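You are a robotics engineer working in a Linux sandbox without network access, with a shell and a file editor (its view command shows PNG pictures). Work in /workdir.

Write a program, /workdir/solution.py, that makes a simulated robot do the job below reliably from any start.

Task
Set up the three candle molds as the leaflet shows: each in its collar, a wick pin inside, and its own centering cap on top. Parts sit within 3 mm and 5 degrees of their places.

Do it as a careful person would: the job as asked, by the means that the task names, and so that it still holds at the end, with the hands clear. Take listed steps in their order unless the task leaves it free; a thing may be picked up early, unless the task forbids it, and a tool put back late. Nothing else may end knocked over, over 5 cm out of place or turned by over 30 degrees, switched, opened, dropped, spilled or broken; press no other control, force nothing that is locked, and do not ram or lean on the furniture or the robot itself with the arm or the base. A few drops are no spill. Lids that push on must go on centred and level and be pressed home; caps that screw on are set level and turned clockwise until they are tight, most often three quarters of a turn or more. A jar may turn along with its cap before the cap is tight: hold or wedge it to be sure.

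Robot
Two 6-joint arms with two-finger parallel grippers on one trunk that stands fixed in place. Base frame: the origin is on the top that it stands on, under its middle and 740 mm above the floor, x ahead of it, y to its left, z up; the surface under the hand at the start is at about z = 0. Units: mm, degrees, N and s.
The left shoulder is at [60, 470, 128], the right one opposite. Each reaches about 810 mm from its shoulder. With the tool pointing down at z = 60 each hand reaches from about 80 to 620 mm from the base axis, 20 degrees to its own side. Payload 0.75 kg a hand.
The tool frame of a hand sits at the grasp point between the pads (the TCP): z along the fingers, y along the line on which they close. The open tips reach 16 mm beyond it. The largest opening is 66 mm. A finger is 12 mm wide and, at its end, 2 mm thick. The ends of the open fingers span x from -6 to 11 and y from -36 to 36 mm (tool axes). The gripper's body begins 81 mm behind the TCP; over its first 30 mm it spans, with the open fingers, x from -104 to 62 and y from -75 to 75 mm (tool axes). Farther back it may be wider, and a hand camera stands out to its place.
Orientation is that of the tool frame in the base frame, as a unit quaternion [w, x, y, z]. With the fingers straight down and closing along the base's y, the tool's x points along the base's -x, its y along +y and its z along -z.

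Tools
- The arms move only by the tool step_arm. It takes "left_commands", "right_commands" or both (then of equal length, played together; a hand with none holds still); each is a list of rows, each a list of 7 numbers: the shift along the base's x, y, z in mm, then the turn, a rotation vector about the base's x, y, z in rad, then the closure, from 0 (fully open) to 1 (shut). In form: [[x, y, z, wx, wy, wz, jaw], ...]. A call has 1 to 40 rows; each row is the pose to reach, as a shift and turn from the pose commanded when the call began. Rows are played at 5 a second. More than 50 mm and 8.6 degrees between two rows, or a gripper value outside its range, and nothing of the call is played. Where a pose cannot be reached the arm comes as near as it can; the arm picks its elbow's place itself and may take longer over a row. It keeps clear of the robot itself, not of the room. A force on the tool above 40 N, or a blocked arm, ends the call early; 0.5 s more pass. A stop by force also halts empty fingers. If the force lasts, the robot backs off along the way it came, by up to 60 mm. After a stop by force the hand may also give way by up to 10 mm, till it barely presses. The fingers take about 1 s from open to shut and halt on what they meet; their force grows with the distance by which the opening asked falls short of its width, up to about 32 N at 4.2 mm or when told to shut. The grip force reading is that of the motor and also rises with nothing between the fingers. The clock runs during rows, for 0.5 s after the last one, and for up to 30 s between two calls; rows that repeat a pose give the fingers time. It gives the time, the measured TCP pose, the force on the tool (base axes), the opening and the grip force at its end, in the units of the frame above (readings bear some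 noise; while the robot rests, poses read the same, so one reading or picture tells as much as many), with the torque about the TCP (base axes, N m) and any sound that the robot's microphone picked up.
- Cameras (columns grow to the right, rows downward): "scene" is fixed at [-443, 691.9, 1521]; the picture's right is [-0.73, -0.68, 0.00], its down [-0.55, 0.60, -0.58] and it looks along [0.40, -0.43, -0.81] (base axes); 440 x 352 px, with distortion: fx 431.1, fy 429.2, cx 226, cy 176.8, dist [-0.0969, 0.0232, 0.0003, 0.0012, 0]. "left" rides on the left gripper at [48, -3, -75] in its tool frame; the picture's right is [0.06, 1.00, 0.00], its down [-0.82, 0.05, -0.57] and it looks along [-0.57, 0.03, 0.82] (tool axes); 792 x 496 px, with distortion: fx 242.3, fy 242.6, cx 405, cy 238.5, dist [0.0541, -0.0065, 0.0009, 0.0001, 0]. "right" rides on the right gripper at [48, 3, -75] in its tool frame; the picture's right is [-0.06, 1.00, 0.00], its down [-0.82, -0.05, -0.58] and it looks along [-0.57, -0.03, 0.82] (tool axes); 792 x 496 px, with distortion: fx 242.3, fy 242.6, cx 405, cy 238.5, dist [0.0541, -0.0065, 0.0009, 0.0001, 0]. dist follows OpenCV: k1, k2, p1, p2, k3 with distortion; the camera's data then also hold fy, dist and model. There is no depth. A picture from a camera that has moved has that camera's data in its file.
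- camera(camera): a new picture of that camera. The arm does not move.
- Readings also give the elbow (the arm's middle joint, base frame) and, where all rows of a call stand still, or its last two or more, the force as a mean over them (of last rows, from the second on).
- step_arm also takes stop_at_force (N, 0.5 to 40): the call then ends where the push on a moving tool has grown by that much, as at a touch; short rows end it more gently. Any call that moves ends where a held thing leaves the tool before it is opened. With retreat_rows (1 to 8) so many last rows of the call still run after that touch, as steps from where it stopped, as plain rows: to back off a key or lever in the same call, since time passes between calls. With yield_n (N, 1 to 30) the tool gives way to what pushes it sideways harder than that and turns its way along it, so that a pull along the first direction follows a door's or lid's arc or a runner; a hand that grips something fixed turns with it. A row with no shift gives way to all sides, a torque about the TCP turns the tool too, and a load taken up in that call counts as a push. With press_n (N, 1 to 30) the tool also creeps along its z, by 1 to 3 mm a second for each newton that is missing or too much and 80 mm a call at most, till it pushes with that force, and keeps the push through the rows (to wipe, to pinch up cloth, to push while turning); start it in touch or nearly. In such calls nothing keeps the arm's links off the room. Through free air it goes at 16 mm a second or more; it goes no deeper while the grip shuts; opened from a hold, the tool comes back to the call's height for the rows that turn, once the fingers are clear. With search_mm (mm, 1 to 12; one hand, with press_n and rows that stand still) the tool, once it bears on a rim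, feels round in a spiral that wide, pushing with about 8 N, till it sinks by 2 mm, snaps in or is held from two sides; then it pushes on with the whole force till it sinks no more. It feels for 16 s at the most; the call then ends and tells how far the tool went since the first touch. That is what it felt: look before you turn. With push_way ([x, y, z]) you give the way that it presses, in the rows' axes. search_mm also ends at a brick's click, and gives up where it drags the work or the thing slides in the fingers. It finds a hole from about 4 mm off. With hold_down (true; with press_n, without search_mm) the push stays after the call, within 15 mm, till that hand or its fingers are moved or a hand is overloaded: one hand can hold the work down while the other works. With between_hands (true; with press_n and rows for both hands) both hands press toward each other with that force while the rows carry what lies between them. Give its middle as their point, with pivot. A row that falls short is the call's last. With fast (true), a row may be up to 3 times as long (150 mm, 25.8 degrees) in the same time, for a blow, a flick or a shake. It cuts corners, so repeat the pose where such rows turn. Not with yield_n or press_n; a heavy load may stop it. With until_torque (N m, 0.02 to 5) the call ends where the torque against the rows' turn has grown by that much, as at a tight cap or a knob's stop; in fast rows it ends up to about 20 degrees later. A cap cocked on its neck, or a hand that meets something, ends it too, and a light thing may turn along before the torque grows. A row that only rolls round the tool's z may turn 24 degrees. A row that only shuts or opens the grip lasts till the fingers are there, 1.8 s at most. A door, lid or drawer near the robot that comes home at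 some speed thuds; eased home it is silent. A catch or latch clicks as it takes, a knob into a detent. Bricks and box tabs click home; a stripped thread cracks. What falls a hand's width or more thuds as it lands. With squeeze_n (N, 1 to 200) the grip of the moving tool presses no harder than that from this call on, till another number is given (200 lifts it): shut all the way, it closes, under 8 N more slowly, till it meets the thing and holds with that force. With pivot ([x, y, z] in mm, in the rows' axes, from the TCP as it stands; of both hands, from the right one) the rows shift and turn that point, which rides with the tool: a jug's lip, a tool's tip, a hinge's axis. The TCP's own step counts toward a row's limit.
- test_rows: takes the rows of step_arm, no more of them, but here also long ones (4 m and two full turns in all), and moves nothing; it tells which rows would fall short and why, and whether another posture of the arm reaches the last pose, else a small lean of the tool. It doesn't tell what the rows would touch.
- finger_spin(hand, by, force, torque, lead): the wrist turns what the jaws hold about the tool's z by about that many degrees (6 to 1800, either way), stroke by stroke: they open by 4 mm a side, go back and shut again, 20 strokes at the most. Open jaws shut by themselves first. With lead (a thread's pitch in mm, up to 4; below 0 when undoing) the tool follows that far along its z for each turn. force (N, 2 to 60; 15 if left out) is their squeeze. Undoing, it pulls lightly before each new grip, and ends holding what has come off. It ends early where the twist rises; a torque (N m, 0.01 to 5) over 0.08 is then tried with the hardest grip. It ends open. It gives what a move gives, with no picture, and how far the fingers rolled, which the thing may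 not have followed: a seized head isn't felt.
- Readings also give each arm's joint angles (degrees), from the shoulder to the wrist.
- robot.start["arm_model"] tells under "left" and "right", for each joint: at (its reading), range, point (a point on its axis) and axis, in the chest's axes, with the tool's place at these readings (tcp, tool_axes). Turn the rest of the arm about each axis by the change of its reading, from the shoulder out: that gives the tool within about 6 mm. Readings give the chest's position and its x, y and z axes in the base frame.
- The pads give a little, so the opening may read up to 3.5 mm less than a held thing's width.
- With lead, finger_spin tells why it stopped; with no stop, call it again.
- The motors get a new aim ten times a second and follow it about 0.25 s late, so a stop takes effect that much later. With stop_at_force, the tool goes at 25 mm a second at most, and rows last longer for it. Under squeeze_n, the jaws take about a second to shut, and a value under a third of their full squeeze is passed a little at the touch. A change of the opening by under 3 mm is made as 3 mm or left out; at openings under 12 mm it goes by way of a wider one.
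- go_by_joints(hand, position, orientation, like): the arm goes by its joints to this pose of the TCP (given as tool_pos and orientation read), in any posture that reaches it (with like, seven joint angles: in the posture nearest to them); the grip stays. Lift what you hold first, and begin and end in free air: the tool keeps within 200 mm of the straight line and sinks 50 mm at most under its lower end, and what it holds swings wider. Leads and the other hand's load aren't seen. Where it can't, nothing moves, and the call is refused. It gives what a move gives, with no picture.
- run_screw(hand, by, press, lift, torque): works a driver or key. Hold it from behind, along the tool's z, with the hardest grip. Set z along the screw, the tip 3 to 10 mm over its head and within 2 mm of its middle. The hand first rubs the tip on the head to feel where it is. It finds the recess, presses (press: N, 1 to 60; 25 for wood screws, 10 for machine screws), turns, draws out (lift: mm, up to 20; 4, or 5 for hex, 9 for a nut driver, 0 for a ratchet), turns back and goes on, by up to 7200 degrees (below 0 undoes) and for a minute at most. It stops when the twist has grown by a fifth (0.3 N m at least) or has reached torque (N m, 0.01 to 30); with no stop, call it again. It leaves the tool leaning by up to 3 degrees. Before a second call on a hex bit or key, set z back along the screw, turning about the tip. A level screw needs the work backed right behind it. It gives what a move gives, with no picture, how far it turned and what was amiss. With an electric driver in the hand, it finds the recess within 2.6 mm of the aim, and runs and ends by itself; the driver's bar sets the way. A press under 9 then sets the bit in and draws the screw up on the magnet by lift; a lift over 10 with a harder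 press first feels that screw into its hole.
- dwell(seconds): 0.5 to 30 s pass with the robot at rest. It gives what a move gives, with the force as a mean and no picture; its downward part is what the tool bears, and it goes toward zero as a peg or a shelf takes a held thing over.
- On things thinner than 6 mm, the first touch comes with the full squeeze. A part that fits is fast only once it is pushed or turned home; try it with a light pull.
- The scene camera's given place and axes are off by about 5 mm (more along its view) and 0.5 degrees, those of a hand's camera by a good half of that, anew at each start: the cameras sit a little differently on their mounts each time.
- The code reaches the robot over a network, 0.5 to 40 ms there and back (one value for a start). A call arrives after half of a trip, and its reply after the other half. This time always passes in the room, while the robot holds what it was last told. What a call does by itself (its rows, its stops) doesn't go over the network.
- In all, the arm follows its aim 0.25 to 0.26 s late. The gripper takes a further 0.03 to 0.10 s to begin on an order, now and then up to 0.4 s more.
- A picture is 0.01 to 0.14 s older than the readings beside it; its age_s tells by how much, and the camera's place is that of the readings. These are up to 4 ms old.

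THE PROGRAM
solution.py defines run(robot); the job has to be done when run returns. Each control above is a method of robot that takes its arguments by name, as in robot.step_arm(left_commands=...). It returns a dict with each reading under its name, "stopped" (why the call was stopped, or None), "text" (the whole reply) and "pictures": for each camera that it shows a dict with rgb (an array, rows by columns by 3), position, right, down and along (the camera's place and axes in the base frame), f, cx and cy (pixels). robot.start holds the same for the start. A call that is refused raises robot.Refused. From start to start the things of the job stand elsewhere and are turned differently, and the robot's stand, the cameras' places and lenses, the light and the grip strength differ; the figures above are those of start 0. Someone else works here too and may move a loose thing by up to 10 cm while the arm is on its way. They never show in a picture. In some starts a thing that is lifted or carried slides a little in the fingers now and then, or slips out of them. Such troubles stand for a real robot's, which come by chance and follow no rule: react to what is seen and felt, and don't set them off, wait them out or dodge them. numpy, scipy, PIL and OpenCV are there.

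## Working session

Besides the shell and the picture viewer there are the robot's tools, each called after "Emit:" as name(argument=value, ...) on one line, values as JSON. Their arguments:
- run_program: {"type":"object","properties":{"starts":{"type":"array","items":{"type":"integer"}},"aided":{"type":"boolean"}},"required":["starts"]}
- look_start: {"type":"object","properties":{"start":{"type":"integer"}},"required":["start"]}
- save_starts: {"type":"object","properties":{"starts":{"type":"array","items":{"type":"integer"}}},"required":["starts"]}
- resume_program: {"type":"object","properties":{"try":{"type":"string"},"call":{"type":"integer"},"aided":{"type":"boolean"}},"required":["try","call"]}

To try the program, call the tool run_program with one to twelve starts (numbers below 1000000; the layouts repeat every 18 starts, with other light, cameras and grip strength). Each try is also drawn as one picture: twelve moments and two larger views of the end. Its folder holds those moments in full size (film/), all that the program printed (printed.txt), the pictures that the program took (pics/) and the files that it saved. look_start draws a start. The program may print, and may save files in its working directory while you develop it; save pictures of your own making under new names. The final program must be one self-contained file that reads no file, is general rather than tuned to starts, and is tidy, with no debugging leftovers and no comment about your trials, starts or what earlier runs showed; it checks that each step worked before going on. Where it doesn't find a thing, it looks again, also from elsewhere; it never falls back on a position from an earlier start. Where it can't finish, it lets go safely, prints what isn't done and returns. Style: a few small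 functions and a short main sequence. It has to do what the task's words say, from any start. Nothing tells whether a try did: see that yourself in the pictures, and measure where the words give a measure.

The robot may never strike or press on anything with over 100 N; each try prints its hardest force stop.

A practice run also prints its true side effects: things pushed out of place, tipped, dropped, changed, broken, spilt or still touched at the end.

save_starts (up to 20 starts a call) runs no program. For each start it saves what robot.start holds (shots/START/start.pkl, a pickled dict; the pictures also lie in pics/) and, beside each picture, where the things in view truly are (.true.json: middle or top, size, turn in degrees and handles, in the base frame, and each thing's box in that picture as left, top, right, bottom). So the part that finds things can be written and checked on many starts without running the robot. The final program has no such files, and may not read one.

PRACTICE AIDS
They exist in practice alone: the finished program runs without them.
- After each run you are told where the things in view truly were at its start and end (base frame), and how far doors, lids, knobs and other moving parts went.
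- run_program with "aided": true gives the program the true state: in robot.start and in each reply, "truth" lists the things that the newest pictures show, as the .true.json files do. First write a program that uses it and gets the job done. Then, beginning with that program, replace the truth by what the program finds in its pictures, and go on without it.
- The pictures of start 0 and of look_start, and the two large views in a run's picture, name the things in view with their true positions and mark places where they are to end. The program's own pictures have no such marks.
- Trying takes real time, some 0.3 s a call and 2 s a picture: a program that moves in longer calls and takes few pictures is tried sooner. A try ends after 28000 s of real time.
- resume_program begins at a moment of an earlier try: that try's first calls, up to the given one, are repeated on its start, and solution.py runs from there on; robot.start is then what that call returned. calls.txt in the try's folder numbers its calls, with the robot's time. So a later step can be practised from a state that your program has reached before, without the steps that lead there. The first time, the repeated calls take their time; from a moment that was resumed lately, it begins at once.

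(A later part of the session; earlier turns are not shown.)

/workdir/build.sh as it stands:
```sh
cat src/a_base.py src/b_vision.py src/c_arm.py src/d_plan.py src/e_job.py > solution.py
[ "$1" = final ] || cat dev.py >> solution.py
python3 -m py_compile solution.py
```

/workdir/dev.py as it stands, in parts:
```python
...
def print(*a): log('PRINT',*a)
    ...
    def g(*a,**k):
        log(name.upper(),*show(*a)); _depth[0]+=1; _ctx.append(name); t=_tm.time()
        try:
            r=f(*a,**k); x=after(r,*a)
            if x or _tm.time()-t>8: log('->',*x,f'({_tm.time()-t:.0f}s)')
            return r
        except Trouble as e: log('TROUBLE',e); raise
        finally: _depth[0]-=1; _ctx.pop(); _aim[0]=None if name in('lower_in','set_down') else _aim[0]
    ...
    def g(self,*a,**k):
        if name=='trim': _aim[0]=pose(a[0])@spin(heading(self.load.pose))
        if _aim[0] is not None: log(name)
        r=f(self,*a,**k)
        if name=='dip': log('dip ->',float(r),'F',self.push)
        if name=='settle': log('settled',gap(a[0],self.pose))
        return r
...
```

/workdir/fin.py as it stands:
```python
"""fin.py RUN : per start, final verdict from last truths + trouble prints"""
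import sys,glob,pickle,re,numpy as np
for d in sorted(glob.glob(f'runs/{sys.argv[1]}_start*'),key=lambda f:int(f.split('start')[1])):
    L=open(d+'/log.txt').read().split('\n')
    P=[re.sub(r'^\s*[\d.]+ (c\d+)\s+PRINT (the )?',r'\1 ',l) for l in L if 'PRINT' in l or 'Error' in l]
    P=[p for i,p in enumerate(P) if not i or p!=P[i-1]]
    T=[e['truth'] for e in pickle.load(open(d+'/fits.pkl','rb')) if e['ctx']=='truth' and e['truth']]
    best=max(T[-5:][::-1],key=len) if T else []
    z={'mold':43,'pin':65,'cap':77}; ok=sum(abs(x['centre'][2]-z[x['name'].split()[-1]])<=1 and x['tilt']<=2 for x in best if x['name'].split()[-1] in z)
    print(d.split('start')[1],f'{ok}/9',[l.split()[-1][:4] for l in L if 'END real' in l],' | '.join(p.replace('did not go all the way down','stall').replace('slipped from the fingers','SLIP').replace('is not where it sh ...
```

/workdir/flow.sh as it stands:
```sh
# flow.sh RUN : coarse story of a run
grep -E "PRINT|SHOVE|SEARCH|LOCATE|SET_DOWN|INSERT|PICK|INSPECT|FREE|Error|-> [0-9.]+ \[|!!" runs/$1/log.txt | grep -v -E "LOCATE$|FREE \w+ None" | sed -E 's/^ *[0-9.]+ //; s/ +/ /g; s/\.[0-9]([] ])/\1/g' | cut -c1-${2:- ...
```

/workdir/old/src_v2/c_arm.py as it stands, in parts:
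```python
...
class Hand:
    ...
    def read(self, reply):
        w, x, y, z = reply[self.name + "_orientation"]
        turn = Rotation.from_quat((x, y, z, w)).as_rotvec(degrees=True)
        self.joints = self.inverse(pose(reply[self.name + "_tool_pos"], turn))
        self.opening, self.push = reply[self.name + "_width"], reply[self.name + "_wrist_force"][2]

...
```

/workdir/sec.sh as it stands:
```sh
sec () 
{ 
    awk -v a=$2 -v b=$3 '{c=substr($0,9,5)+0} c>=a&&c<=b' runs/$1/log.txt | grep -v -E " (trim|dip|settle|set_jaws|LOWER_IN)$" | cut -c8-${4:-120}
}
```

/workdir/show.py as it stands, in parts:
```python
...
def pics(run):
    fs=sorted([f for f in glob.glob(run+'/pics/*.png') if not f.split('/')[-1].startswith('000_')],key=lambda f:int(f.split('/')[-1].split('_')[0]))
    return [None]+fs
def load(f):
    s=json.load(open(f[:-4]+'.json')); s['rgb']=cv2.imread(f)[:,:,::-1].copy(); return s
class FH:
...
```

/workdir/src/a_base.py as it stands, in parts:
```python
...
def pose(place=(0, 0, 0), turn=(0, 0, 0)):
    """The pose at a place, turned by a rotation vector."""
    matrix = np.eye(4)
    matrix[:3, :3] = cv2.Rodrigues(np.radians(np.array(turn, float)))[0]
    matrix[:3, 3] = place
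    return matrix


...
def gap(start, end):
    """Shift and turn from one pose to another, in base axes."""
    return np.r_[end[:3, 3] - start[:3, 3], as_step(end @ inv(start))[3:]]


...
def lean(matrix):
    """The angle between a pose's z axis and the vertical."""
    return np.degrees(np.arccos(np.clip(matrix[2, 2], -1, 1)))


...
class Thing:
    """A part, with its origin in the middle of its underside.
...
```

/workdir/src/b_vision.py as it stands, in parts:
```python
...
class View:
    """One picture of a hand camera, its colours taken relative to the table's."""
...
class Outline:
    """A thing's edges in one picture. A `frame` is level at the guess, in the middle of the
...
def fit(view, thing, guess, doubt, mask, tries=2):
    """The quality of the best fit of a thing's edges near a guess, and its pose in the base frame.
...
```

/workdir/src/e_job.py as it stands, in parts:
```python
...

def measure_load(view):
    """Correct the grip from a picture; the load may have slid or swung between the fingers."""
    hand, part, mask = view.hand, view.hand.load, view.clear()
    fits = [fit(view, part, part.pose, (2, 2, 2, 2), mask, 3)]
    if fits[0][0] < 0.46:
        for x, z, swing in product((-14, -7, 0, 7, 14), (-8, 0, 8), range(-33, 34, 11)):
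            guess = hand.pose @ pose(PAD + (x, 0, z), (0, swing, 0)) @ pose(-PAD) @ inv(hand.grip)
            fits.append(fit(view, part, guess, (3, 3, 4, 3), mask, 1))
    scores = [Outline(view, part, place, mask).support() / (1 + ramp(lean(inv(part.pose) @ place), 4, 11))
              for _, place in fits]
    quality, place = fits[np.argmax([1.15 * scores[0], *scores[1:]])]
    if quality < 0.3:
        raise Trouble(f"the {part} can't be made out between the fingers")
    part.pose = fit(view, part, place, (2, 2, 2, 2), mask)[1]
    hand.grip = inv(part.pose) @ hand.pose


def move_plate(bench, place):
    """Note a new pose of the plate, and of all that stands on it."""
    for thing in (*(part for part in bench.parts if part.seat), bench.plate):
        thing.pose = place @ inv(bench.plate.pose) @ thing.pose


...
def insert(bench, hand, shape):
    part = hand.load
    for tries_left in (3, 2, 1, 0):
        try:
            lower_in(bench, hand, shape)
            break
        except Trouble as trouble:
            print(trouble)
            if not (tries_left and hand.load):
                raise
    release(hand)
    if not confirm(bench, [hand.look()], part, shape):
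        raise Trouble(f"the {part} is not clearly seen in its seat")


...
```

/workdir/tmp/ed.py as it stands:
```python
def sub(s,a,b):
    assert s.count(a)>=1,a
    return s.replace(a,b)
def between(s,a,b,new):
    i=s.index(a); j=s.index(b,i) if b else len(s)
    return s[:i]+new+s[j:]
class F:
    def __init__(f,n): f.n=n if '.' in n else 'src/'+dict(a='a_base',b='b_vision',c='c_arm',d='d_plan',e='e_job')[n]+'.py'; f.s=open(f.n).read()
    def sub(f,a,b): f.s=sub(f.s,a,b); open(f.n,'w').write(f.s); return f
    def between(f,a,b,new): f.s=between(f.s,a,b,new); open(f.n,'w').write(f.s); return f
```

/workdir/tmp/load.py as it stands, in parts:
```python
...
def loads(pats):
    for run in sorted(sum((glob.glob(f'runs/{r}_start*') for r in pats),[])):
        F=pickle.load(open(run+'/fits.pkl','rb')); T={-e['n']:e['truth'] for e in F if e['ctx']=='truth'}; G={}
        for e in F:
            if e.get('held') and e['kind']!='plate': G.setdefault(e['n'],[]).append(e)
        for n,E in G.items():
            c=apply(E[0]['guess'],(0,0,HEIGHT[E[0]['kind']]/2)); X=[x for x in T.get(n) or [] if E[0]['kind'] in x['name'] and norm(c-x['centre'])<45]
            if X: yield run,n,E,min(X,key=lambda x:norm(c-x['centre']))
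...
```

```bash
cd /workdir && cat > tmp/e2.py <<'EOF'
exec(open('tmp/ed.py').read())
F('e').between('''    if fits[0][0] < 0.46:
        for x, z, swing''','''    scores = [Outline(view, part, place, mask)''','''    slides = [(0, 0, swing) for swing in (-8, -4, 4, 8)]
    if fits[0][0] < 0.46:
        slides += product((-14, -7, 0, 7, 14), (-8, 0, 8), range(-33, 34, 11))
    for x, z, swing in slides:
        guess = hand.pose @ pose(PAD + (x, 0, z), (0, swing, 0)) @ pose(-PAD) @ inv(hand.grip)
        fits.append(fit(view, part, guess, (3, 3, 4, 3), mask, 1))
''')
EOF
python3 tmp/e2.py; cat > tmp/held2.py <<'EOF'
from load import *
import sys,re
PAD=np.array([2.7,0,16])
src=open('src/e_job.py').read(); exec(src[src.index('def measure_load'):src.index('def move_plate')])
Q={}
for run,n,E,x in loads(sys.argv[1:]):
    e=E[0]
    if e['out'][0]<0.46 and not run.endswith('152'): continue
    view=View(FH(e),load(pics(run)[n])); h=view.hand; h.pose=h.T; part=h.load=Thing(e['kind'],e['shape'],e['guess'],None,False); h.grip=inv(part.pose)@h.pose
    try: measure_load(view)
    except Trouble as t: print(run,n,t); continue
    old=E[-1]['out'][1]; d=np.degrees(np.arccos(np.clip(old[:3,2]@part.pose[:3,2],-1,1)))
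    Q.setdefault(str(part),[]).append((abs(lean(old)-x['tilt']),abs(lean(part.pose)-x['tilt'])))
    if d>1.5 or norm(gap(old,part.pose)[:3])>1.5: print(run[5:],n,part,e['ctx'],'true',x['tilt'],'old %.1f new %.1f d %.1f'%(lean(old),lean(part.pose),d),gap(old,part.pose)[:3])
for k,v in Q.items(): v=np.array(v); print(k,len(v),np.percentile(v,[50,90,98],axis=0).T.ravel())
EOF
export PYTHONPATH=$PYTHONPATH:.:tmp; (python3 tmp/held2.py 038 > tmp/h1.txt &) ; time python3 tmp/held2.py 039; sleep 20; cat tmp/h1.txt
```

```text
039_start152 22 round mold lower_in true 5 old 0.4 new 5.1 d 5.5 [-6.3 -0.2  1.7]
039_start152 23 round mold lower_in true 7 old 2.1 new 7.8 d 5.9 [-6.7 -2.1  2.9]
039_start152 24 round mold lower_in true 6 old 1.0 new 6.1 d 5.2 [-6.   1.   2.1]
039_start152 25 round mold lower_in true 9 old 1.4 new 8.2 d 9.5 [10.8  3.6  4.3]
round mold 31 [0.5 4.9 8.9 0.5 1.1 6.6]
hexagon mold 29 [0.4 0.8 1.  0.4 0.8 1. ]
pin 75 [0.6 1.3 1.8 0.6 1.3 1.8]
round cap 25 [0.4 0.7 0.8 0.4 0.7 0.8]
hexagon cap 24 [0.3 0.7 1.1 0.3 0.7 1.1]
square mold 22 [0.4 0.8 0.9 0.4 0.8 0.9]
square cap 22 [0.5 0.9 1.2 0.5 0.9 1.2]
round mold 24 [0.4 0.6 0.7 0.4 0.6 0.7]
square mold 23 [0.6 0.8 1.1 0.6 0.8 1.1]
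hexagon mold 28 [0.3 0.7 0.8 0.3 0.7 0.8]
pin 80 [0.5 1.2 1.7 0.5 1.2 1.7]
round cap 28 [0.3 0.8 1.4 0.3 0.8 1.4]
square cap 19 [0.5 0.9 1.1 0.5 0.9 1.1]
hexagon cap 32 [0.5 0.9 1.1 0.5 0.9 1.1]
real	3m56.387s
user	4m2.542s
sys	0m0.150s
```

```bash
cd /workdir; . ./sec.sh; sec 039_start147 61 70 110 | grep -v "^c[0-9]* *\. " | head -20; sh flow.sh 039_start155 | sed -n 3,22p; sh flow.sh 039_start148 | grep -A9 SLIP; sh flow.sh 039_start148 | grep -A10 "slipped" | head -40
```

```text
c63      dip -> 5.16 F 6.20
c63      -> (20s)
c67    [pic 23 right ] round mold [292.0, -29.0, 46.0] t2 y141.0
c67    CONFIRM round mold round
c67      fit plate   q 0.58 [-0.1 -0.5 -0.5  0.1  0.   0. ]
c67      fit round mold  round q 0.62 [-3.8 -0.3  4.  -0.1  1.6 -6.2]
c67      -> None (0s)
c67    TROUBLE the round mold is not clearly seen in its seat
c67  PRINT the round mold is not clearly seen in its seat
c67  FREE left None
c67  FREE right None
c69  SEARCH round mold [292.1 -26.2  11.1]
c70 PICK right square mold [ 313 -435 -0]
c80 INSERT right square mold square
c81 !! stopped in row 18 (right hand): the held thing left the tool; the commanded pose is now the measured on
c81 PRINT the square mold slipped from the fingers
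c81 PRINT the square mold slipped from the fingers
c83 SEARCH square mold [ 282 -290 32]
c96 -> 0.64 [ 291 -326 0] 0.79 (73s)
c96 PICK right square mold [ 291 -326 0]
c98 PRINT the square mold is not where it should be
c100 SEARCH square mold [ 291 -326 0]
c112 -> 0.69 [ 193. -332 0] 0.29 (37s)
c128 -> 0.67 [ 191 -331 0] 0.59 (28s)
c128 PICK right square mold [ 193. -332 0]
c138 INSERT right square mold square
c152 PICK right hexagon mold [ 398. -358 -1. ]
c161 INSERT right hexagon mold hexagon
c177 PICK right pin [203 24 0]
c186 INSERT right pin round
c202 PICK right pin [ 351 -255 -0. ]
c211 INSERT right pin square
c116 PRINT the square mold slipped from the fingers
c116 PRINT the square mold slipped from the fingers
c118 SEARCH square mold [ 369 -195 17]
c131 -> 0.60 [ 381 -224. -0] 0.53 (25s)
c131 PICK right square mold [ 381 -224. -0]
c140 INSERT right square mold square
c154 PICK right hexagon mold [418 -79 0]
c163 INSERT right hexagon mold hexagon
c178 PICK left pin [406 86 -0. ]
c189 INSERT left pin round
c211 PICK left pin [141 208 0]
c220 INSERT left pin square
--
c347 PRINT the hexagon cap slipped from the fingers
c347 PRINT the hexagon cap slipped from the fingers
c349 SEARCH hexagon cap [272 -48 139]
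c364 -> 0.50 [347. -30 19] 176.94 (20s)
c364 PICK right hexagon cap [347. -30 19]
c377 SET_DOWN right hexagon cap [ 300. -120. 48]
c384 SEARCH hexagon cap [ 300 -121 47]
c397 -> 0.65 [ 331 -142 -3] 1.03 (23s)
c397 SHOVE hexagon cap [ 331 -142 -3]
c404 SEARCH hexagon cap [ 331 -142 -3]
c416 -> 0.62 [375 -89 -0] 0.65 (20s)
c416 PICK right hexagon cap [375 -89 -0]
```

```bash
cd /workdir && cat > tmp/e3.py <<'EOF'
exec(open('tmp/ed.py').read())
F('e').sub('''            print(trouble)
            if not (tries_left and hand.load):
                raise
''','''            if not (tries_left and hand.load):
                raise
            print(trouble)
''')
EOF
python3 tmp/e3.py && sh build.sh && sh flow.sh 039_start147 | sed -n 1,9p; cp -r src old/src_v10
```

```text
c42 PICK right round mold [ 300 -428 1]
c52 INSERT right round mold round
c67 PRINT the round mold is not clearly seen in its seat
c69 SEARCH round mold [292 -26 11]
c81 PICK right square mold [441 -36 -0]
c90 INSERT right square mold square
c109 PICK right hexagon mold [ 238 -344 1]
c118 SET_DOWN right hexagon mold [180. -80. 0.]
c128 PICK left hexagon mold [178 -79 -1]
```

Emit:
run_program(starts=[158,159,160,161,162,163,164,165,166,167,168,169], aided=true)

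```text
start 158: the program ran to its end; ended at 616 s after 355 calls; force stops 0; side effects: none; picture: runs/040_start158/film.png
truly, at the start (base frame, mm): pouring plate middle [244.0, -69.0, 11.0], turned 96.0 degrees; round mold middle [249.0, -499.0, 33.0], turned -79.0 degrees; wick pin middle [493.0, 115.0, 51.0], turned 2.0 degrees; round centering cap middle [130.0, 328.0, 8.0], turned 130.0 degrees; square mold middle [66.0, -153.0, 33.0], turned -107.0 degrees; wick pin middle [401.0, -79.0, 51.0], turned 165.0 degrees; square centering cap middle [349.0, 188.0, 8.0], turned -82.0 degrees; hexagon mold middle [271.0, -278.0, 33.0], turned -180.0 degrees; wick pin middle [57.0, -272.0, 51.0], turned -92.0 degrees; hexagon centering cap middle [154.0, 223.0, 8.0], turned 80.0 degrees; leaflet middle [615.0, -185.0, 133.0], turned -101.0 degrees
truly, at the end (base frame, mm): pouring plate middle [244.0, -69.0, 11.0], turned 96.0 degrees; round mold middle [255.0, -168.0, 43.0], turned -44.0 degrees; wick pin middle [233.0, 31.0, 65.0], turned -4.0 degrees; round centering cap middle [255.0, -168.0, 77.0], turned -69.0 degrees; square mold middle [244.0, -68.0, 43.0], turned -174.0 degrees; wick pin middle [255.0, -168.0, 65.0], turned -130.0 degrees; square centering cap middle [245.0, -68.0, 77.0], turned -84.0 degrees; hexagon mold middle [233.0, 31.0, 43.0], turned 156.0 degrees; wick pin middle [244.0, -68.0, 65.0], turned -88.0 degrees; hexagon centering cap middle [233.0, 31.0, 77.0], turned 35.0 degrees

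start 159: the program ran to its end; ended at 601 s after 358 calls; force stops 0; side effects: none; picture: runs/040_start159/film.png
truly, at the start (base frame, mm): pouring plate middle [254.0, 63.0, 11.0], turned -83.0 degrees; round mold middle [445.0, -208.0, 33.0], turned 64.0 degrees; wick pin middle [471.0, 251.0, 51.0], turned 65.0 degrees; round centering cap middle [494.0, 373.0, 8.0], turned 55.0 degrees; square mold middle [133.0, -290.0, 33.0], turned 55.0 degrees; wick pin middle [294.0, 336.0, 51.0], turned -37.0 degrees; square centering cap middle [199.0, 322.0, 8.0], turned 32.0 degrees; hexagon mold middle [393.0, -39.0, 33.0], turned -106.0 degrees; wick pin middle [217.0, -274.0, 51.0], turned -175.0 degrees; hexagon centering cap middle [337.0, 435.0, 8.0], turned 133.0 degrees; leaflet middle [663.0, 16.0, 133.0], turned -97.0 degrees
truly, at the end (base frame, mm): pouring plate middle [254.0, 63.0, 11.0], turned -83.0 degrees; round mold middle [243.0, 163.0, 43.0], turned 173.0 degrees; wick pin middle [254.0, 64.0, 65.0], turned 86.0 degrees; round centering cap middle [243.0, 163.0, 77.0], turned 87.0 degrees; square mold middle [254.0, 64.0, 43.0], turned 97.0 degrees; wick pin middle [243.0, 162.0, 65.0], turned -3.0 degrees; square centering cap middle [254.0, 63.0, 77.0], turned 97.0 degrees; hexagon mold middle [266.0, -36.0, 43.0], turned -143.0 degrees; hexagon centering cap middle [266.0, -37.0, 77.0], turned 37.0 degrees

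start 160: the program ran to its end; ended at 605 s after 351 calls; force stops 0; side effects: none; picture: runs/040_start160/film.png
truly, at the start (base frame, mm): pouring plate middle [250.0, 121.0, 11.0], turned 84.0 degrees; round mold middle [243.0, -143.0, 33.0], turned 17.0 degrees; wick pin middle [460.0, 362.0, 51.0], turned -171.0 degrees; round centering cap middle [443.0, 232.0, 8.0], turned 44.0 degrees; square mold middle [209.0, -309.0, 33.0], turned -42.0 degrees; wick pin middle [288.0, 346.0, 51.0], turned 19.0 degrees; square centering cap middle [456.0, 137.0, 8.0], turned -92.0 degrees; hexagon mold middle [323.0, -266.0, 33.0], turned -86.0 degrees; wick pin middle [467.0, -282.0, 51.0], turned 118.0 degrees; hexagon centering cap middle [92.0, 323.0, 8.0], turned 29.0 degrees; leaflet middle [674.0, -43.0, 133.0], turned -98.0 degrees
truly, at the end (base frame, mm): pouring plate middle [250.0, 121.0, 11.0], turned 84.0 degrees; round mold middle [239.0, 21.0, 43.0], turned -37.0 degrees; wick pin middle [249.0, 121.0, 65.0], turned -180.0 degrees; round centering cap middle [239.0, 21.0, 77.0], turned -23.0 degrees; square mold middle [249.0, 121.0, 43.0], turned -6.0 degrees; square centering cap middle [249.0, 121.0, 77.0], turned -96.0 degrees; hexagon mold middle [260.0, 221.0, 43.0], turned -36.0 degrees; wick pin middle [261.0, 220.0, 65.0], turned -162.0 degrees; hexagon centering cap middle [260.0, 221.0, 77.0], turned 83.0 degrees

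start 161: the program ran to its end; ended at 561 s after 339 calls; force stops 0; side effects: none; picture: runs/040_start161/film.png
truly, at the start (base frame, mm): pouring plate middle [248.0, -99.0, 11.0], turned -86.0 degrees; round mold middle [292.0, -333.0, 33.0], turned -65.0 degrees; wick pin middle [402.0, -166.0, 51.0], turned 47.0 degrees; round centering cap middle [147.0, 153.0, 8.0], turned -95.0 degrees; square mold middle [400.0, -408.0, 33.0], turned 92.0 degrees; wick pin middle [319.0, 192.0, 51.0], turned 76.0 degrees; square centering cap middle [240.0, 184.0, 8.0], turned -28.0 degrees; hexagon mold middle [431.0, -81.0, 33.0], turned 170.0 degrees; wick pin middle [119.0, -192.0, 51.0], turned 175.0 degrees; hexagon centering cap middle [116.0, 279.0, 8.0], turned -140.0 degrees; leaflet middle [627.0, -123.0, 133.0], turned -82.0 degrees
truly, at the end (base frame, mm): pouring plate middle [248.0, -99.0, 11.0], turned -86.0 degrees; round mold middle [240.0, 1.0, 43.0], turned -75.0 degrees; wick pin middle [255.0, -198.0, 65.0], turned 114.0 degrees; round centering cap middle [240.0, 1.0, 77.0], turned -71.0 degrees; square mold middle [248.0, -99.0, 43.0], turned 94.0 degrees; wick pin middle [240.0, 1.0, 65.0], turned 20.0 degrees; square centering cap middle [247.0, -99.0, 77.0], turned -86.0 degrees; hexagon mold middle [255.0, -198.0, 43.0], turned 154.0 degrees; hexagon centering cap middle [255.0, -198.0, 77.0], turned -26.0 degrees

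start 162: the program ran to its end; ended at 657 s after 359 calls; force stops 0; side effects: none; picture: runs/040_start162/film.png
truly, at the start (base frame, mm): pouring plate middle [245.0, -71.0, 11.0], turned 69.0 degrees; round mold middle [465.0, -242.0, 33.0], turned 82.0 degrees; wick pin middle [407.0, 372.0, 51.0], turned 5.0 degrees; round centering cap middle [481.0, 235.0, 8.0], turned 58.0 degrees; square mold middle [121.0, -277.0, 33.0], turned 176.0 degrees; wick pin middle [453.0, -106.0, 51.0], turned 159.0 degrees; square centering cap middle [473.0, 38.0, 8.0], turned -9.0 degrees; hexagon mold middle [348.0, -363.0, 33.0], turned 68.0 degrees; wick pin middle [321.0, -460.0, 51.0], turned 102.0 degrees; hexagon centering cap middle [207.0, 287.0, 8.0], turned -151.0 degrees; leaflet middle [678.0, -87.0, 133.0], turned -87.0 degrees
truly, at the end (base frame, mm): pouring plate middle [245.0, -71.0, 11.0], turned 69.0 degrees; round mold middle [209.0, -164.0, 43.0], turned 46.0 degrees; wick pin middle [281.0, 23.0, 65.0], turned -16.0 degrees; round centering cap middle [209.0, -164.0, 77.0], turned 8.0 degrees; square mold middle [246.0, -71.0, 43.0], turned -111.0 degrees; wick pin middle [245.0, -72.0, 65.0], turned 108.0 degrees; square centering cap middle [246.0, -72.0, 77.0], turned -21.0 degrees; hexagon mold middle [281.0, 23.0, 43.0], turned 129.0 degrees; wick pin middle [208.0, -165.0, 65.0], turned 158.0 degrees; hexagon centering cap middle [281.0, 23.0, 77.0], turned -171.0 degrees

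start 163: the program ran to its end; ended at 592 s after 365 calls; force stops 0; side effects: none; picture: runs/040_start163/film.png
truly, at the start (base frame, mm): pouring plate middle [240.0, -35.0, 11.0], turned -99.0 degrees; round mold middle [433.0, -184.0, 33.0], turned -48.0 degrees; wick pin middle [410.0, -3.0, 51.0], turned -151.0 degrees; round centering cap middle [301.0, 190.0, 8.0], turned -90.0 degrees; square mold middle [286.0, -274.0, 33.0], turned -5.0 degrees; square centering cap middle [190.0, 214.0, 8.0], turned -108.0 degrees; hexagon mold middle [397.0, -91.0, 33.0], turned 144.0 degrees; wick pin middle [119.0, 85.0, 51.0], turned 92.0 degrees; hexagon centering cap middle [424.0, 162.0, 8.0], turned -9.0 degrees; leaflet middle [620.0, -107.0, 133.0], turned -100.0 degrees
truly, at the end (base frame, mm): pouring plate middle [240.0, -35.0, 11.0], turned -99.0 degrees; round mold middle [255.0, 64.0, 43.0], turned -60.0 degrees; wick pin middle [240.0, -36.0, 65.0], turned -145.0 degrees; round centering cap middle [255.0, 64.0, 77.0], turned -127.0 degrees; square mold middle [240.0, -36.0, 43.0], turned -9.0 degrees; wick pin middle [224.0, -134.0, 65.0], turned -116.0 degrees; square centering cap middle [240.0, -36.0, 77.0], turned -99.0 degrees; hexagon mold middle [224.0, -134.0, 43.0], turned 141.0 degrees; hexagon centering cap middle [224.0, -135.0, 77.0], turned -39.0 degrees

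start 164: the program ran to its end; ended at 596 s after 357 calls; force stops 0; side effects: none; picture: runs/040_start164/film.png
truly, at the start (base frame, mm): pouring plate middle [306.0, 58.0, 11.0], turned -89.0 degrees; round mold middle [340.0, -349.0, 33.0], turned 130.0 degrees; wick pin middle [176.0, 188.0, 51.0], turned 164.0 degrees; round centering cap middle [218.0, 313.0, 8.0], turned -155.0 degrees; square mold middle [419.0, -57.0, 33.0], turned -130.0 degrees; wick pin middle [311.0, 419.0, 51.0], turned -117.0 degrees; square centering cap middle [119.0, 41.0, 8.0], turned 160.0 degrees; hexagon mold middle [299.0, -212.0, 33.0], turned 172.0 degrees; wick pin middle [210.0, -152.0, 51.0], turned 174.0 degrees; hexagon centering cap middle [412.0, 312.0, 8.0], turned 137.0 degrees; leaflet middle [638.0, 41.0, 133.0], turned -70.0 degrees
truly, at the end (base frame, mm): pouring plate middle [306.0, 58.0, 11.0], turned -89.0 degrees; round mold middle [305.0, 158.0, 43.0], turned -128.0 degrees; wick pin middle [306.0, 57.0, 65.0], turned -136.0 degrees; round centering cap middle [305.0, 158.0, 77.0], turned -105.0 degrees; square mold middle [306.0, 58.0, 43.0], turned -90.0 degrees; wick pin middle [305.0, 158.0, 65.0], turned -103.0 degrees; square centering cap middle [306.0, 57.0, 77.0], turned -179.0 degrees; hexagon mold middle [307.0, -42.0, 43.0], turned 151.0 degrees; hexagon centering cap middle [306.0, -42.0, 77.0], turned 90.0 degrees

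start 165: the program ran to its end; ended at 547 s after 338 calls; force stops 0; side effects: none; picture: runs/040_start165/film.png
truly, at the start (base frame, mm): pouring plate middle [304.0, 71.0, 11.0], turned 84.0 degrees; round mold middle [295.0, -428.0, 33.0], turned 129.0 degrees; wick pin middle [140.0, 208.0, 51.0], turned 88.0 degrees; round centering cap middle [466.0, 268.0, 8.0], turned 67.0 degrees; square mold middle [441.0, -41.0, 33.0], turned 126.0 degrees; wick pin middle [433.0, 63.0, 51.0], turned -43.0 degrees; square centering cap middle [239.0, 487.0, 8.0], turned 99.0 degrees; hexagon mold middle [234.0, -341.0, 33.0], turned 58.0 degrees; wick pin middle [175.0, 24.0, 51.0], turned -6.0 degrees; hexagon centering cap middle [110.0, 311.0, 8.0], turned -20.0 degrees; leaflet middle [628.0, -112.0, 133.0], turned -93.0 degrees
truly, at the end (base frame, mm): pouring plate middle [304.0, 71.0, 11.0], turned 84.0 degrees; round mold middle [293.0, -28.0, 43.0], turned 142.0 degrees; wick pin middle [304.0, 71.0, 65.0], turned 144.0 degrees; round centering cap middle [293.0, -29.0, 77.0], turned 23.0 degrees; square mold middle [304.0, 71.0, 43.0], turned 173.0 degrees; wick pin middle [314.0, 171.0, 65.0], turned -48.0 degrees; square centering cap middle [303.0, 71.0, 77.0], turned 83.0 degrees; hexagon mold middle [315.0, 171.0, 43.0], turned 84.0 degrees; hexagon centering cap middle [315.0, 171.0, 77.0], turned -37.0 degrees

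start 166: the program ran to its end; ended at 705 s after 381 calls; force stops 0; side effects: none; picture: runs/040_start166/film.png
truly, at the start (base frame, mm): pouring plate middle [215.0, -23.0, 11.0], turned -131.0 degrees; round mold middle [251.0, -446.0, 33.0], turned 141.0 degrees; wick pin middle [494.0, 133.0, 51.0], turned 104.0 degrees; round centering cap middle [307.0, 266.0, 8.0], turned -141.0 degrees; square mold middle [401.0, -276.0, 33.0], turned 54.0 degrees; wick pin middle [144.0, 203.0, 51.0], turned 130.0 degrees; square centering cap middle [424.0, 301.0, 8.0], turned -98.0 degrees; hexagon mold middle [423.0, -83.0, 33.0], turned -97.0 degrees; wick pin middle [408.0, 86.0, 51.0], turned 132.0 degrees; hexagon centering cap middle [179.0, 335.0, 8.0], turned 57.0 degrees; leaflet middle [670.0, 61.0, 133.0], turned -79.0 degrees
truly, at the end (base frame, mm): pouring plate middle [215.0, -23.0, 11.0], turned -131.0 degrees; round mold middle [281.0, 53.0, 43.0], turned -91.0 degrees; wick pin middle [150.0, -97.0, 65.0], turned 64.0 degrees; round centering cap middle [281.0, 53.0, 77.0], turned -147.0 degrees; square mold middle [215.0, -22.0, 43.0], turned 139.0 degrees; wick pin middle [281.0, 53.0, 65.0], turned 133.0 degrees; square centering cap middle [215.0, -22.0, 77.0], turned -131.0 degrees; hexagon mold middle [150.0, -97.0, 43.0], turned -11.0 degrees; wick pin middle [215.0, -23.0, 65.0], turned 116.0 degrees; hexagon centering cap middle [150.0, -97.0, 77.0], turned 109.0 degrees

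start 167: the program ran to its end; ended at 783 s after 423 calls; force stops 0; side effects: none; picture: runs/040_start167/film.png
truly, at the start (base frame, mm): pouring plate middle [160.0, 70.0, 11.0], turned 84.0 degrees; round mold middle [305.0, -146.0, 33.0], turned -47.0 degrees; wick pin middle [322.0, 53.0, 51.0], turned 153.0 degrees; round centering cap middle [358.0, 442.0, 8.0], turned 146.0 degrees; square mold middle [200.0, -324.0, 33.0], turned 72.0 degrees; wick pin middle [410.0, 261.0, 51.0], turned -142.0 degrees; square centering cap middle [368.0, 151.0, 8.0], turned -9.0 degrees; hexagon mold middle [306.0, -341.0, 33.0], turned 13.0 degrees; wick pin middle [435.0, -35.0, 51.0], turned 41.0 degrees; hexagon centering cap middle [215.0, 384.0, 8.0], turned -171.0 degrees; leaflet middle [629.0, -34.0, 133.0], turned -85.0 degrees
truly, at the end (base frame, mm): pouring plate middle [160.0, 70.0, 11.0], turned 84.0 degrees; round mold middle [149.0, -30.0, 43.0], turned -81.0 degrees; wick pin middle [160.0, 70.0, 65.0], turned 114.0 degrees; round centering cap middle [149.0, -30.0, 77.0], turned 39.0 degrees; square mold middle [160.0, 70.0, 43.0], turned -96.0 degrees; square centering cap middle [160.0, 70.0, 77.0], turned -96.0 degrees; hexagon mold middle [171.0, 169.0, 43.0], turned -36.0 degrees; wick pin middle [171.0, 170.0, 65.0], turned 23.0 degrees; hexagon centering cap middle [171.0, 170.0, 77.0], turned 144.0 degrees

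start 168: the program ran to its end; ended at 699 s after 394 calls; force stops 0; side effects: none; picture: runs/040_start168/film.png
truly, at the start (base frame, mm): pouring plate middle [202.0, -18.0, 11.0], turned -109.0 degrees; round mold middle [48.0, -212.0, 33.0], turned -141.0 degrees; wick pin middle [370.0, 115.0, 51.0], turned 137.0 degrees; round centering cap middle [299.0, 250.0, 8.0], turned -97.0 degrees; square mold middle [295.0, -320.0, 33.0], turned -1.0 degrees; wick pin middle [110.0, 255.0, 51.0], turned 43.0 degrees; square centering cap middle [375.0, 36.0, 8.0], turned -1.0 degrees; hexagon mold middle [406.0, -378.0, 33.0], turned 42.0 degrees; wick pin middle [411.0, -140.0, 51.0], turned -7.0 degrees; hexagon centering cap middle [430.0, 200.0, 8.0], turned 137.0 degrees; leaflet middle [583.0, -85.0, 133.0], turned -90.0 degrees
truly, at the end (base frame, mm): pouring plate middle [201.0, -18.0, 11.0], turned -109.0 degrees; round mold middle [234.0, 77.0, 43.0], turned -126.0 degrees; wick pin middle [234.0, 77.0, 65.0], turned 150.0 degrees; round centering cap middle [234.0, 77.0, 77.0], turned -79.0 degrees; square mold middle [201.0, -18.0, 43.0], turned 71.0 degrees; wick pin middle [170.0, -113.0, 65.0], turned 36.0 degrees; square centering cap middle [201.0, -18.0, 77.0], turned 71.0 degrees; hexagon mold middle [169.0, -113.0, 43.0], turned 71.0 degrees; wick pin middle [201.0, -19.0, 65.0], turned 97.0 degrees; hexagon centering cap middle [170.0, -112.0, 77.0], turned 71.0 degrees

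start 169: the program ran to its end; ended at 578 s after 347 calls; force stops 0; side effects: none; picture: runs/040_start169/film.png
truly, at the start (base frame, mm): pouring plate middle [141.0, 76.0, 11.0], turned -85.0 degrees; round mold middle [316.0, -260.0, 33.0], turned 111.0 degrees; wick pin middle [289.0, 129.0, 51.0], turned -144.0 degrees; round centering cap middle [294.0, 459.0, 8.0], turned 97.0 degrees; square mold middle [501.0, -170.0, 33.0], turned 178.0 degrees; wick pin middle [261.0, 252.0, 51.0], turned 113.0 degrees; square centering cap middle [435.0, 131.0, 8.0], turned -142.0 degrees; hexagon mold middle [313.0, -120.0, 33.0], turned 135.0 degrees; wick pin middle [276.0, -37.0, 51.0], turned 78.0 degrees; hexagon centering cap middle [261.0, 360.0, 8.0], turned 63.0 degrees; leaflet middle [618.0, 90.0, 133.0], turned -90.0 degrees
truly, at the end (base frame, mm): pouring plate middle [141.0, 76.0, 11.0], turned -85.0 degrees; round mold middle [131.0, 176.0, 43.0], turned 146.0 degrees; wick pin middle [141.0, 77.0, 65.0], turned -171.0 degrees; round centering cap middle [131.0, 176.0, 77.0], turned 20.0 degrees; square mold middle [141.0, 77.0, 43.0], turned -175.0 degrees; wick pin middle [131.0, 176.0, 65.0], turned 101.0 degrees; square centering cap middle [141.0, 77.0, 77.0], turned -175.0 degrees; hexagon mold middle [150.0, -23.0, 43.0], turned 155.0 degrees; wick pin middle [150.0, -23.0, 65.0], turned 126.0 degrees; hexagon centering cap middle [150.0, -24.0, 77.0], turned 35.0 degrees
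```

```bash
cd /workdir && python3 fin.py 040
```

```text
158 9/9 ['811.'] c77 square mold SLIP | c355 DONE
159 9/9 ['794.'] c358 DONE
160 9/9 ['784.'] c351 DONE
161 9/9 ['736.'] c265 square cap ? | c339 DONE
162 9/9 ['827.'] c76 square mold GONE | c359 DONE
163 9/9 ['762.'] c365 DONE
164 9/9 ['755.'] c290 square cap ? | c330 hexagon cap ? | c357 DONE
165 9/9 ['737.'] c338 DONE
166 9/9 ['889.'] c47 round mold GONE | c103 square mold SLIP | c353 hexagon cap ? | c381 DONE
167 9/9 ['975.'] c83 square mold SLIP | c423 DONE
168 9/9 ['907.'] c72 round mold ? | c122 square mold SLIP | c394 DONE
169 9/9 ['723.'] c347 DONE
```

```bash
cd /workdir && cat > tmp/wedge.py <<'EOF'
import pickle,glob,sys,numpy as np,itertools
for run in sys.argv[1:]:
  for d in sorted(glob.glob(f'runs/{run}_start*')):
    try: F=pickle.load(open(d+'/fits.pkl','rb'))
    except: continue
    for name in('round mold','square mold','hexagon mold'):
        S=[(-e['n'],x['centre'][2],x['tilt']) for e in F if e['ctx']=='truth' and e['truth'] for x in e['truth'] if x['name']==name]
        G=[(k,[g[0] for g in grp]) for k,grp in itertools.groupby(S,key=lambda s:(s[1],s[2]))]
        W=[(k,n[0],n[-1]) for k,n in G if 43<k[0]<53 and len(n)>3]
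        if W: print(d[5:],name,W,'last',S[-1])
EOF
python3 tmp/wedge.py 027 028 035 038 039 040; . ./sec.sh; sec 040_start168 56 86 110 | grep -E "dip ->|pic|fit round mold  round|-> |wiggle" | head -24
```

```text
028_start105 round mold [((45.0, 2), 28, 32)] last (73, 43.0, 0)
035_start125 round mold [((46.0, 2), 23, 33), ((46.0, 1), 34, 43)] last (113, 43.0, 0)
035_start126 square mold [((50.0, 20), 70, 106), ((49.0, 18), 107, 113)] last (113, 49.0, 18)
035_start126 hexagon mold [((45.0, 4), 107, 113)] last (113, 45.0, 4)
035_start129 round mold [((44.0, 2), 79, 85)] last (85, 44.0, 2)
038_start141 round mold [((45.0, 2), 28, 32)] last (101, 43.0, 0)
038_start143 round mold [((45.0, 1), 23, 27)] last (74, 43.0, 0)
039_start147 round mold [((46.0, 2), 23, 48)] last (83, 43.0, 0)
040_start168 round mold [((47.0, 4), 23, 31)] last (91, 43.0, 0)
c68      dip -> 4.75 F 11.70
c68      -> (26s)
c72    [pic 23 right ] round mold [234.0, 79.0, 47.0] t4 y-146.0
c72      fit round mold  round q 0.61 [-0.2  1.   3.5 -2.7 -0.1  1.7]
c72      -> None (0s)
c77    [pic 24 left ] round mold [234.0, 79.0, 47.0] t4 y-146.0
c79    [pic 25 left ] round mold [234.0, 79.0, 47.0] t4 y-146.0
c81    [pic 26 left ] round mold [234.0, 79.0, 47.0] t4 y-146.0
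c83    [pic 27 left ] round mold [234.0, 79.0, 47.0] t4 y-146.0
c85    [pic 28 left ] round mold [234.0, 79.0, 47.0] t4 y-146.0
```

```bash
cd /workdir && . ./sec.sh; sec 040_start168 52 104 130 | grep -v -E "fit plate|settled" | cut -c1-100 | head -70
```

```text
c52    [pic 21 right ] 
c52    fit round mold held  q 0.48 [ 0.8 -2.2 -0.2 -0.1  1.   0.7]
c52    fit round mold held  q 0.48 [-0.  -0.   0.   0.   0.1  0.5]
c52    -> width 46.00 (29s)
c52  INSERT right round mold round
c54      [pic 22 right ] 
c54      fit round mold held  q 0.51 [ 0.1 -0.2  0.8  0.2 -0.2  0.4]
c54      fit round mold held  q 0.52 [ 0.  -0.1  0.1 -0.  -0.1  0.3]
c57      . [ 1.1  3.3  8.5  1.1 -0.7  0. ] F 0.20 w 45.80
c58      . [ 0.1  1.6  7.   0.7 -0.3  0.1] F -0.20 w 45.80
c59      . [ 0.2  1.9  7.   0.8 -0.4  0.1] F 0.60 w 45.80
c60      . [-0.1  1.6  6.   0.7 -0.3  0.1] F 0.00 w 45.80
c61      . [-0.1  0.5  2.3  0.2 -0.3  0.1] F -1.20 w 45.80
c62      . [-0.8 -0.2 -1.5 -0.1 -0.1  0.1] F -0.40 w 45.80
c63      . [-0.6 -0.3 -3.4 -0.3  0.   0. ] F -0.80 w 45.80
c64      . [-0.3 -1.  -8.  -0.8  0.1 -0.1] F -1.30 w 45.80
c65      . [-0.2 -0.8 -8.1 -0.8  0.1 -0.1] F 0.90 w 45.80
c66      . [ -0.1  -1.3 -10.1  -0.9  -0.   -0. ] F 3.20 w 45.80
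c67      . [ -0.1  -1.3 -10.1  -1.1   0.2   0. ] F 3.10 w 45.80
c68      . [ -0.1  -1.2 -10.2  -1.1   0.2   0. ] F 11.70 w 45.80
c68      dip -> 4.75 F 11.70
c68      -> (26s)
c72    [pic 23 right ] round mold [234.0, 79.0, 47.0] t4 y-146.0
c72    CONFIRM round mold round
c72      fit round mold  round q 0.61 [-0.2  1.   3.5 -2.7 -0.1  1.7]
c72      -> None (0s)
c72    TROUBLE the round mold is not clearly seen in its seat
c72  PRINT the round mold is not clearly seen in its seat
c72  FREE left None
c72  FREE right None
c74  SEARCH round mold [236.7  77.2  14. ]
c77    [pic 24 left ] round mold [234.0, 79.0, 47.0] t4 y-146.0
c79    [pic 25 left ] round mold [234.0, 79.0, 47.0] t4 y-146.0
c81    [pic 26 left ] round mold [234.0, 79.0, 47.0] t4 y-146.0
c83    [pic 27 left ] round mold [234.0, 79.0, 47.0] t4 y-146.0
c85    [pic 28 left ] round mold [234.0, 79.0, 47.0] t4 y-146.0
c87    [pic 29 left ] round mold [234.0, 79.0, 47.0] t4 y-146.0
c87    CONFIRM round mold round
c87      fit round mold  round q 0.63 [-1.8  2.1  1.3 -2.1  0.5 -2. ]
c87      fit round mold  round q 0.67 [-0.3  1.2  2.9 -2.1  0.2 -1.2]
c87      fit round mold  round q 0.60 [-0.6  1.8  2.6 -1.9  0.5  1.9]
c87      fit round mold  round q 0.59 [ 0.2  2.1  2.2 -2.2 -0.  -0.1]
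c87      fit round mold  round q 0.56 [ 0.6  2.   1.6 -2.2 -0.1  1.6]
c87      fit round mold  round q 0.61 [-0.6  1.5  2.7 -2.5  0.1  0.2]
c87      -> None (4s)
c87    LOCATE
c87      -> 0.75 [237.   73.   12.3] 4.37 (46s)
c87    -> (73s)
c87  PLAN round mold round
c87    -> 0.26 left 0.00 None (0s)
c87  PICK left round mold [237.   73.   12.3]
c89    [pic 30 left ] round mold [234.0, 79.0, 47.0] t4 y-146.0
c89    fit round mold   q 0.62 [-0.2  4.1  1.3  2.3 -0.2  0. ]
c91    [pic 31 left ] round mold [234.0, 79.0, 47.0] t4 y-146.0
c91    fit round mold   q 0.60 [-0.1 -0.3 -0.1 -0.   0.2  1.3]
c96    [pic 32 left ] 
c96    fit round mold held  q 0.66 [ 0.7 -2.2 -1.3 -1.9 -1.1 -0.2]
c96    fit round mold held  q 0.66 [ 0.  -0.  -0.   0.  -0.  -0.1]
c96    -> width 45.60 (24s)
c96  INSERT left round mold round
c98      [pic 33 left ] 
c98      fit round mold held  q 0.59 [ 0.   0.  -0.   0.  -0.   0.2]
c98      fit round mold held  q 0.59 [-0.  -0.   0.  -0.   0.   0.2]
c100     . [ 0.9 -0.8  3.4 -0.5 -0.4 -0.1] F 0.80 w 45.60
c101     . [ 0.4  0.9 -1.3  0.3 -0.4  0. ] F -0.40 w 45.60
c102     . [ 0.1  1.8 -3.9  0.7 -0.2 -0. ] F -0.30 w 45.60
c103     . [ 0.1  1.1 -5.3  0.7 -0.2  0. ] F 3.20 w 45.60
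c104     . [ -2.4   1.5 -11.3   1.2   0.4   0. ] F -0.70 w 45.60
```

```bash
cd /workdir && sh build.sh final && cp solution.py old/solution_final_v10.py; grep -n -E "open\(|pickle|truth|dev only|log\(|#" solution.py; tail -32 solution.py; wc -l solution.py
```

```text
29:# ---------------------------------------------------------------- poses
94:# ---------------------------------------------------------------- the parts
235:# ---------------------------------------------------------------- seeing
254:        yellow = (blue < 0.75 * green) & (abs(np.log(red / green) - 0.12) < 0.2) & (green > 70)
256:        self.tints = np.log(rgb / table).astype(np.float16)
559:# ---------------------------------------------------------------- the arms
788:# ---------------------------------------------------------------- planning
929:# ---------------------------------------------------------------- the bench
1115:# ---------------------------------------------------------------- the survey
1209:# ---------------------------------------------------------------- handling
def inspect(bench):
    """Whether all caps still sit on their molds, each with a pin through its hub."""
    views = look_round(bench, bench.plate.pose[:3, 3])
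    return all([confirm(bench, views, part, part.shape) for part in bench.parts if part.kind == "cap"])


def withdraw(bench):
    for hand in bench.hands:
        with suppress(Trouble):
            free(bench, hand)
        with suppress(Trouble):
            if hand.load:
                hand.dip(0)
                release(hand)
            park(bench, hand)


def run(robot):
    bench = Bench(robot)
    try:
        survey(bench)
        for _ in range(3):
            for kind, shape in product(SEAT_Z, SIDES):
                install(bench, kind, shape)
            if inspect(bench):
                break
    except (Trouble, GiveUp) as trouble:
        print(trouble)
    finally:
        withdraw(bench)
        missing = [str(part) for part in bench.parts if not part.seat]
        print("Not in place: " + ", ".join(missing) if missing else "All three molds are set up.")
1469 solution.py
```

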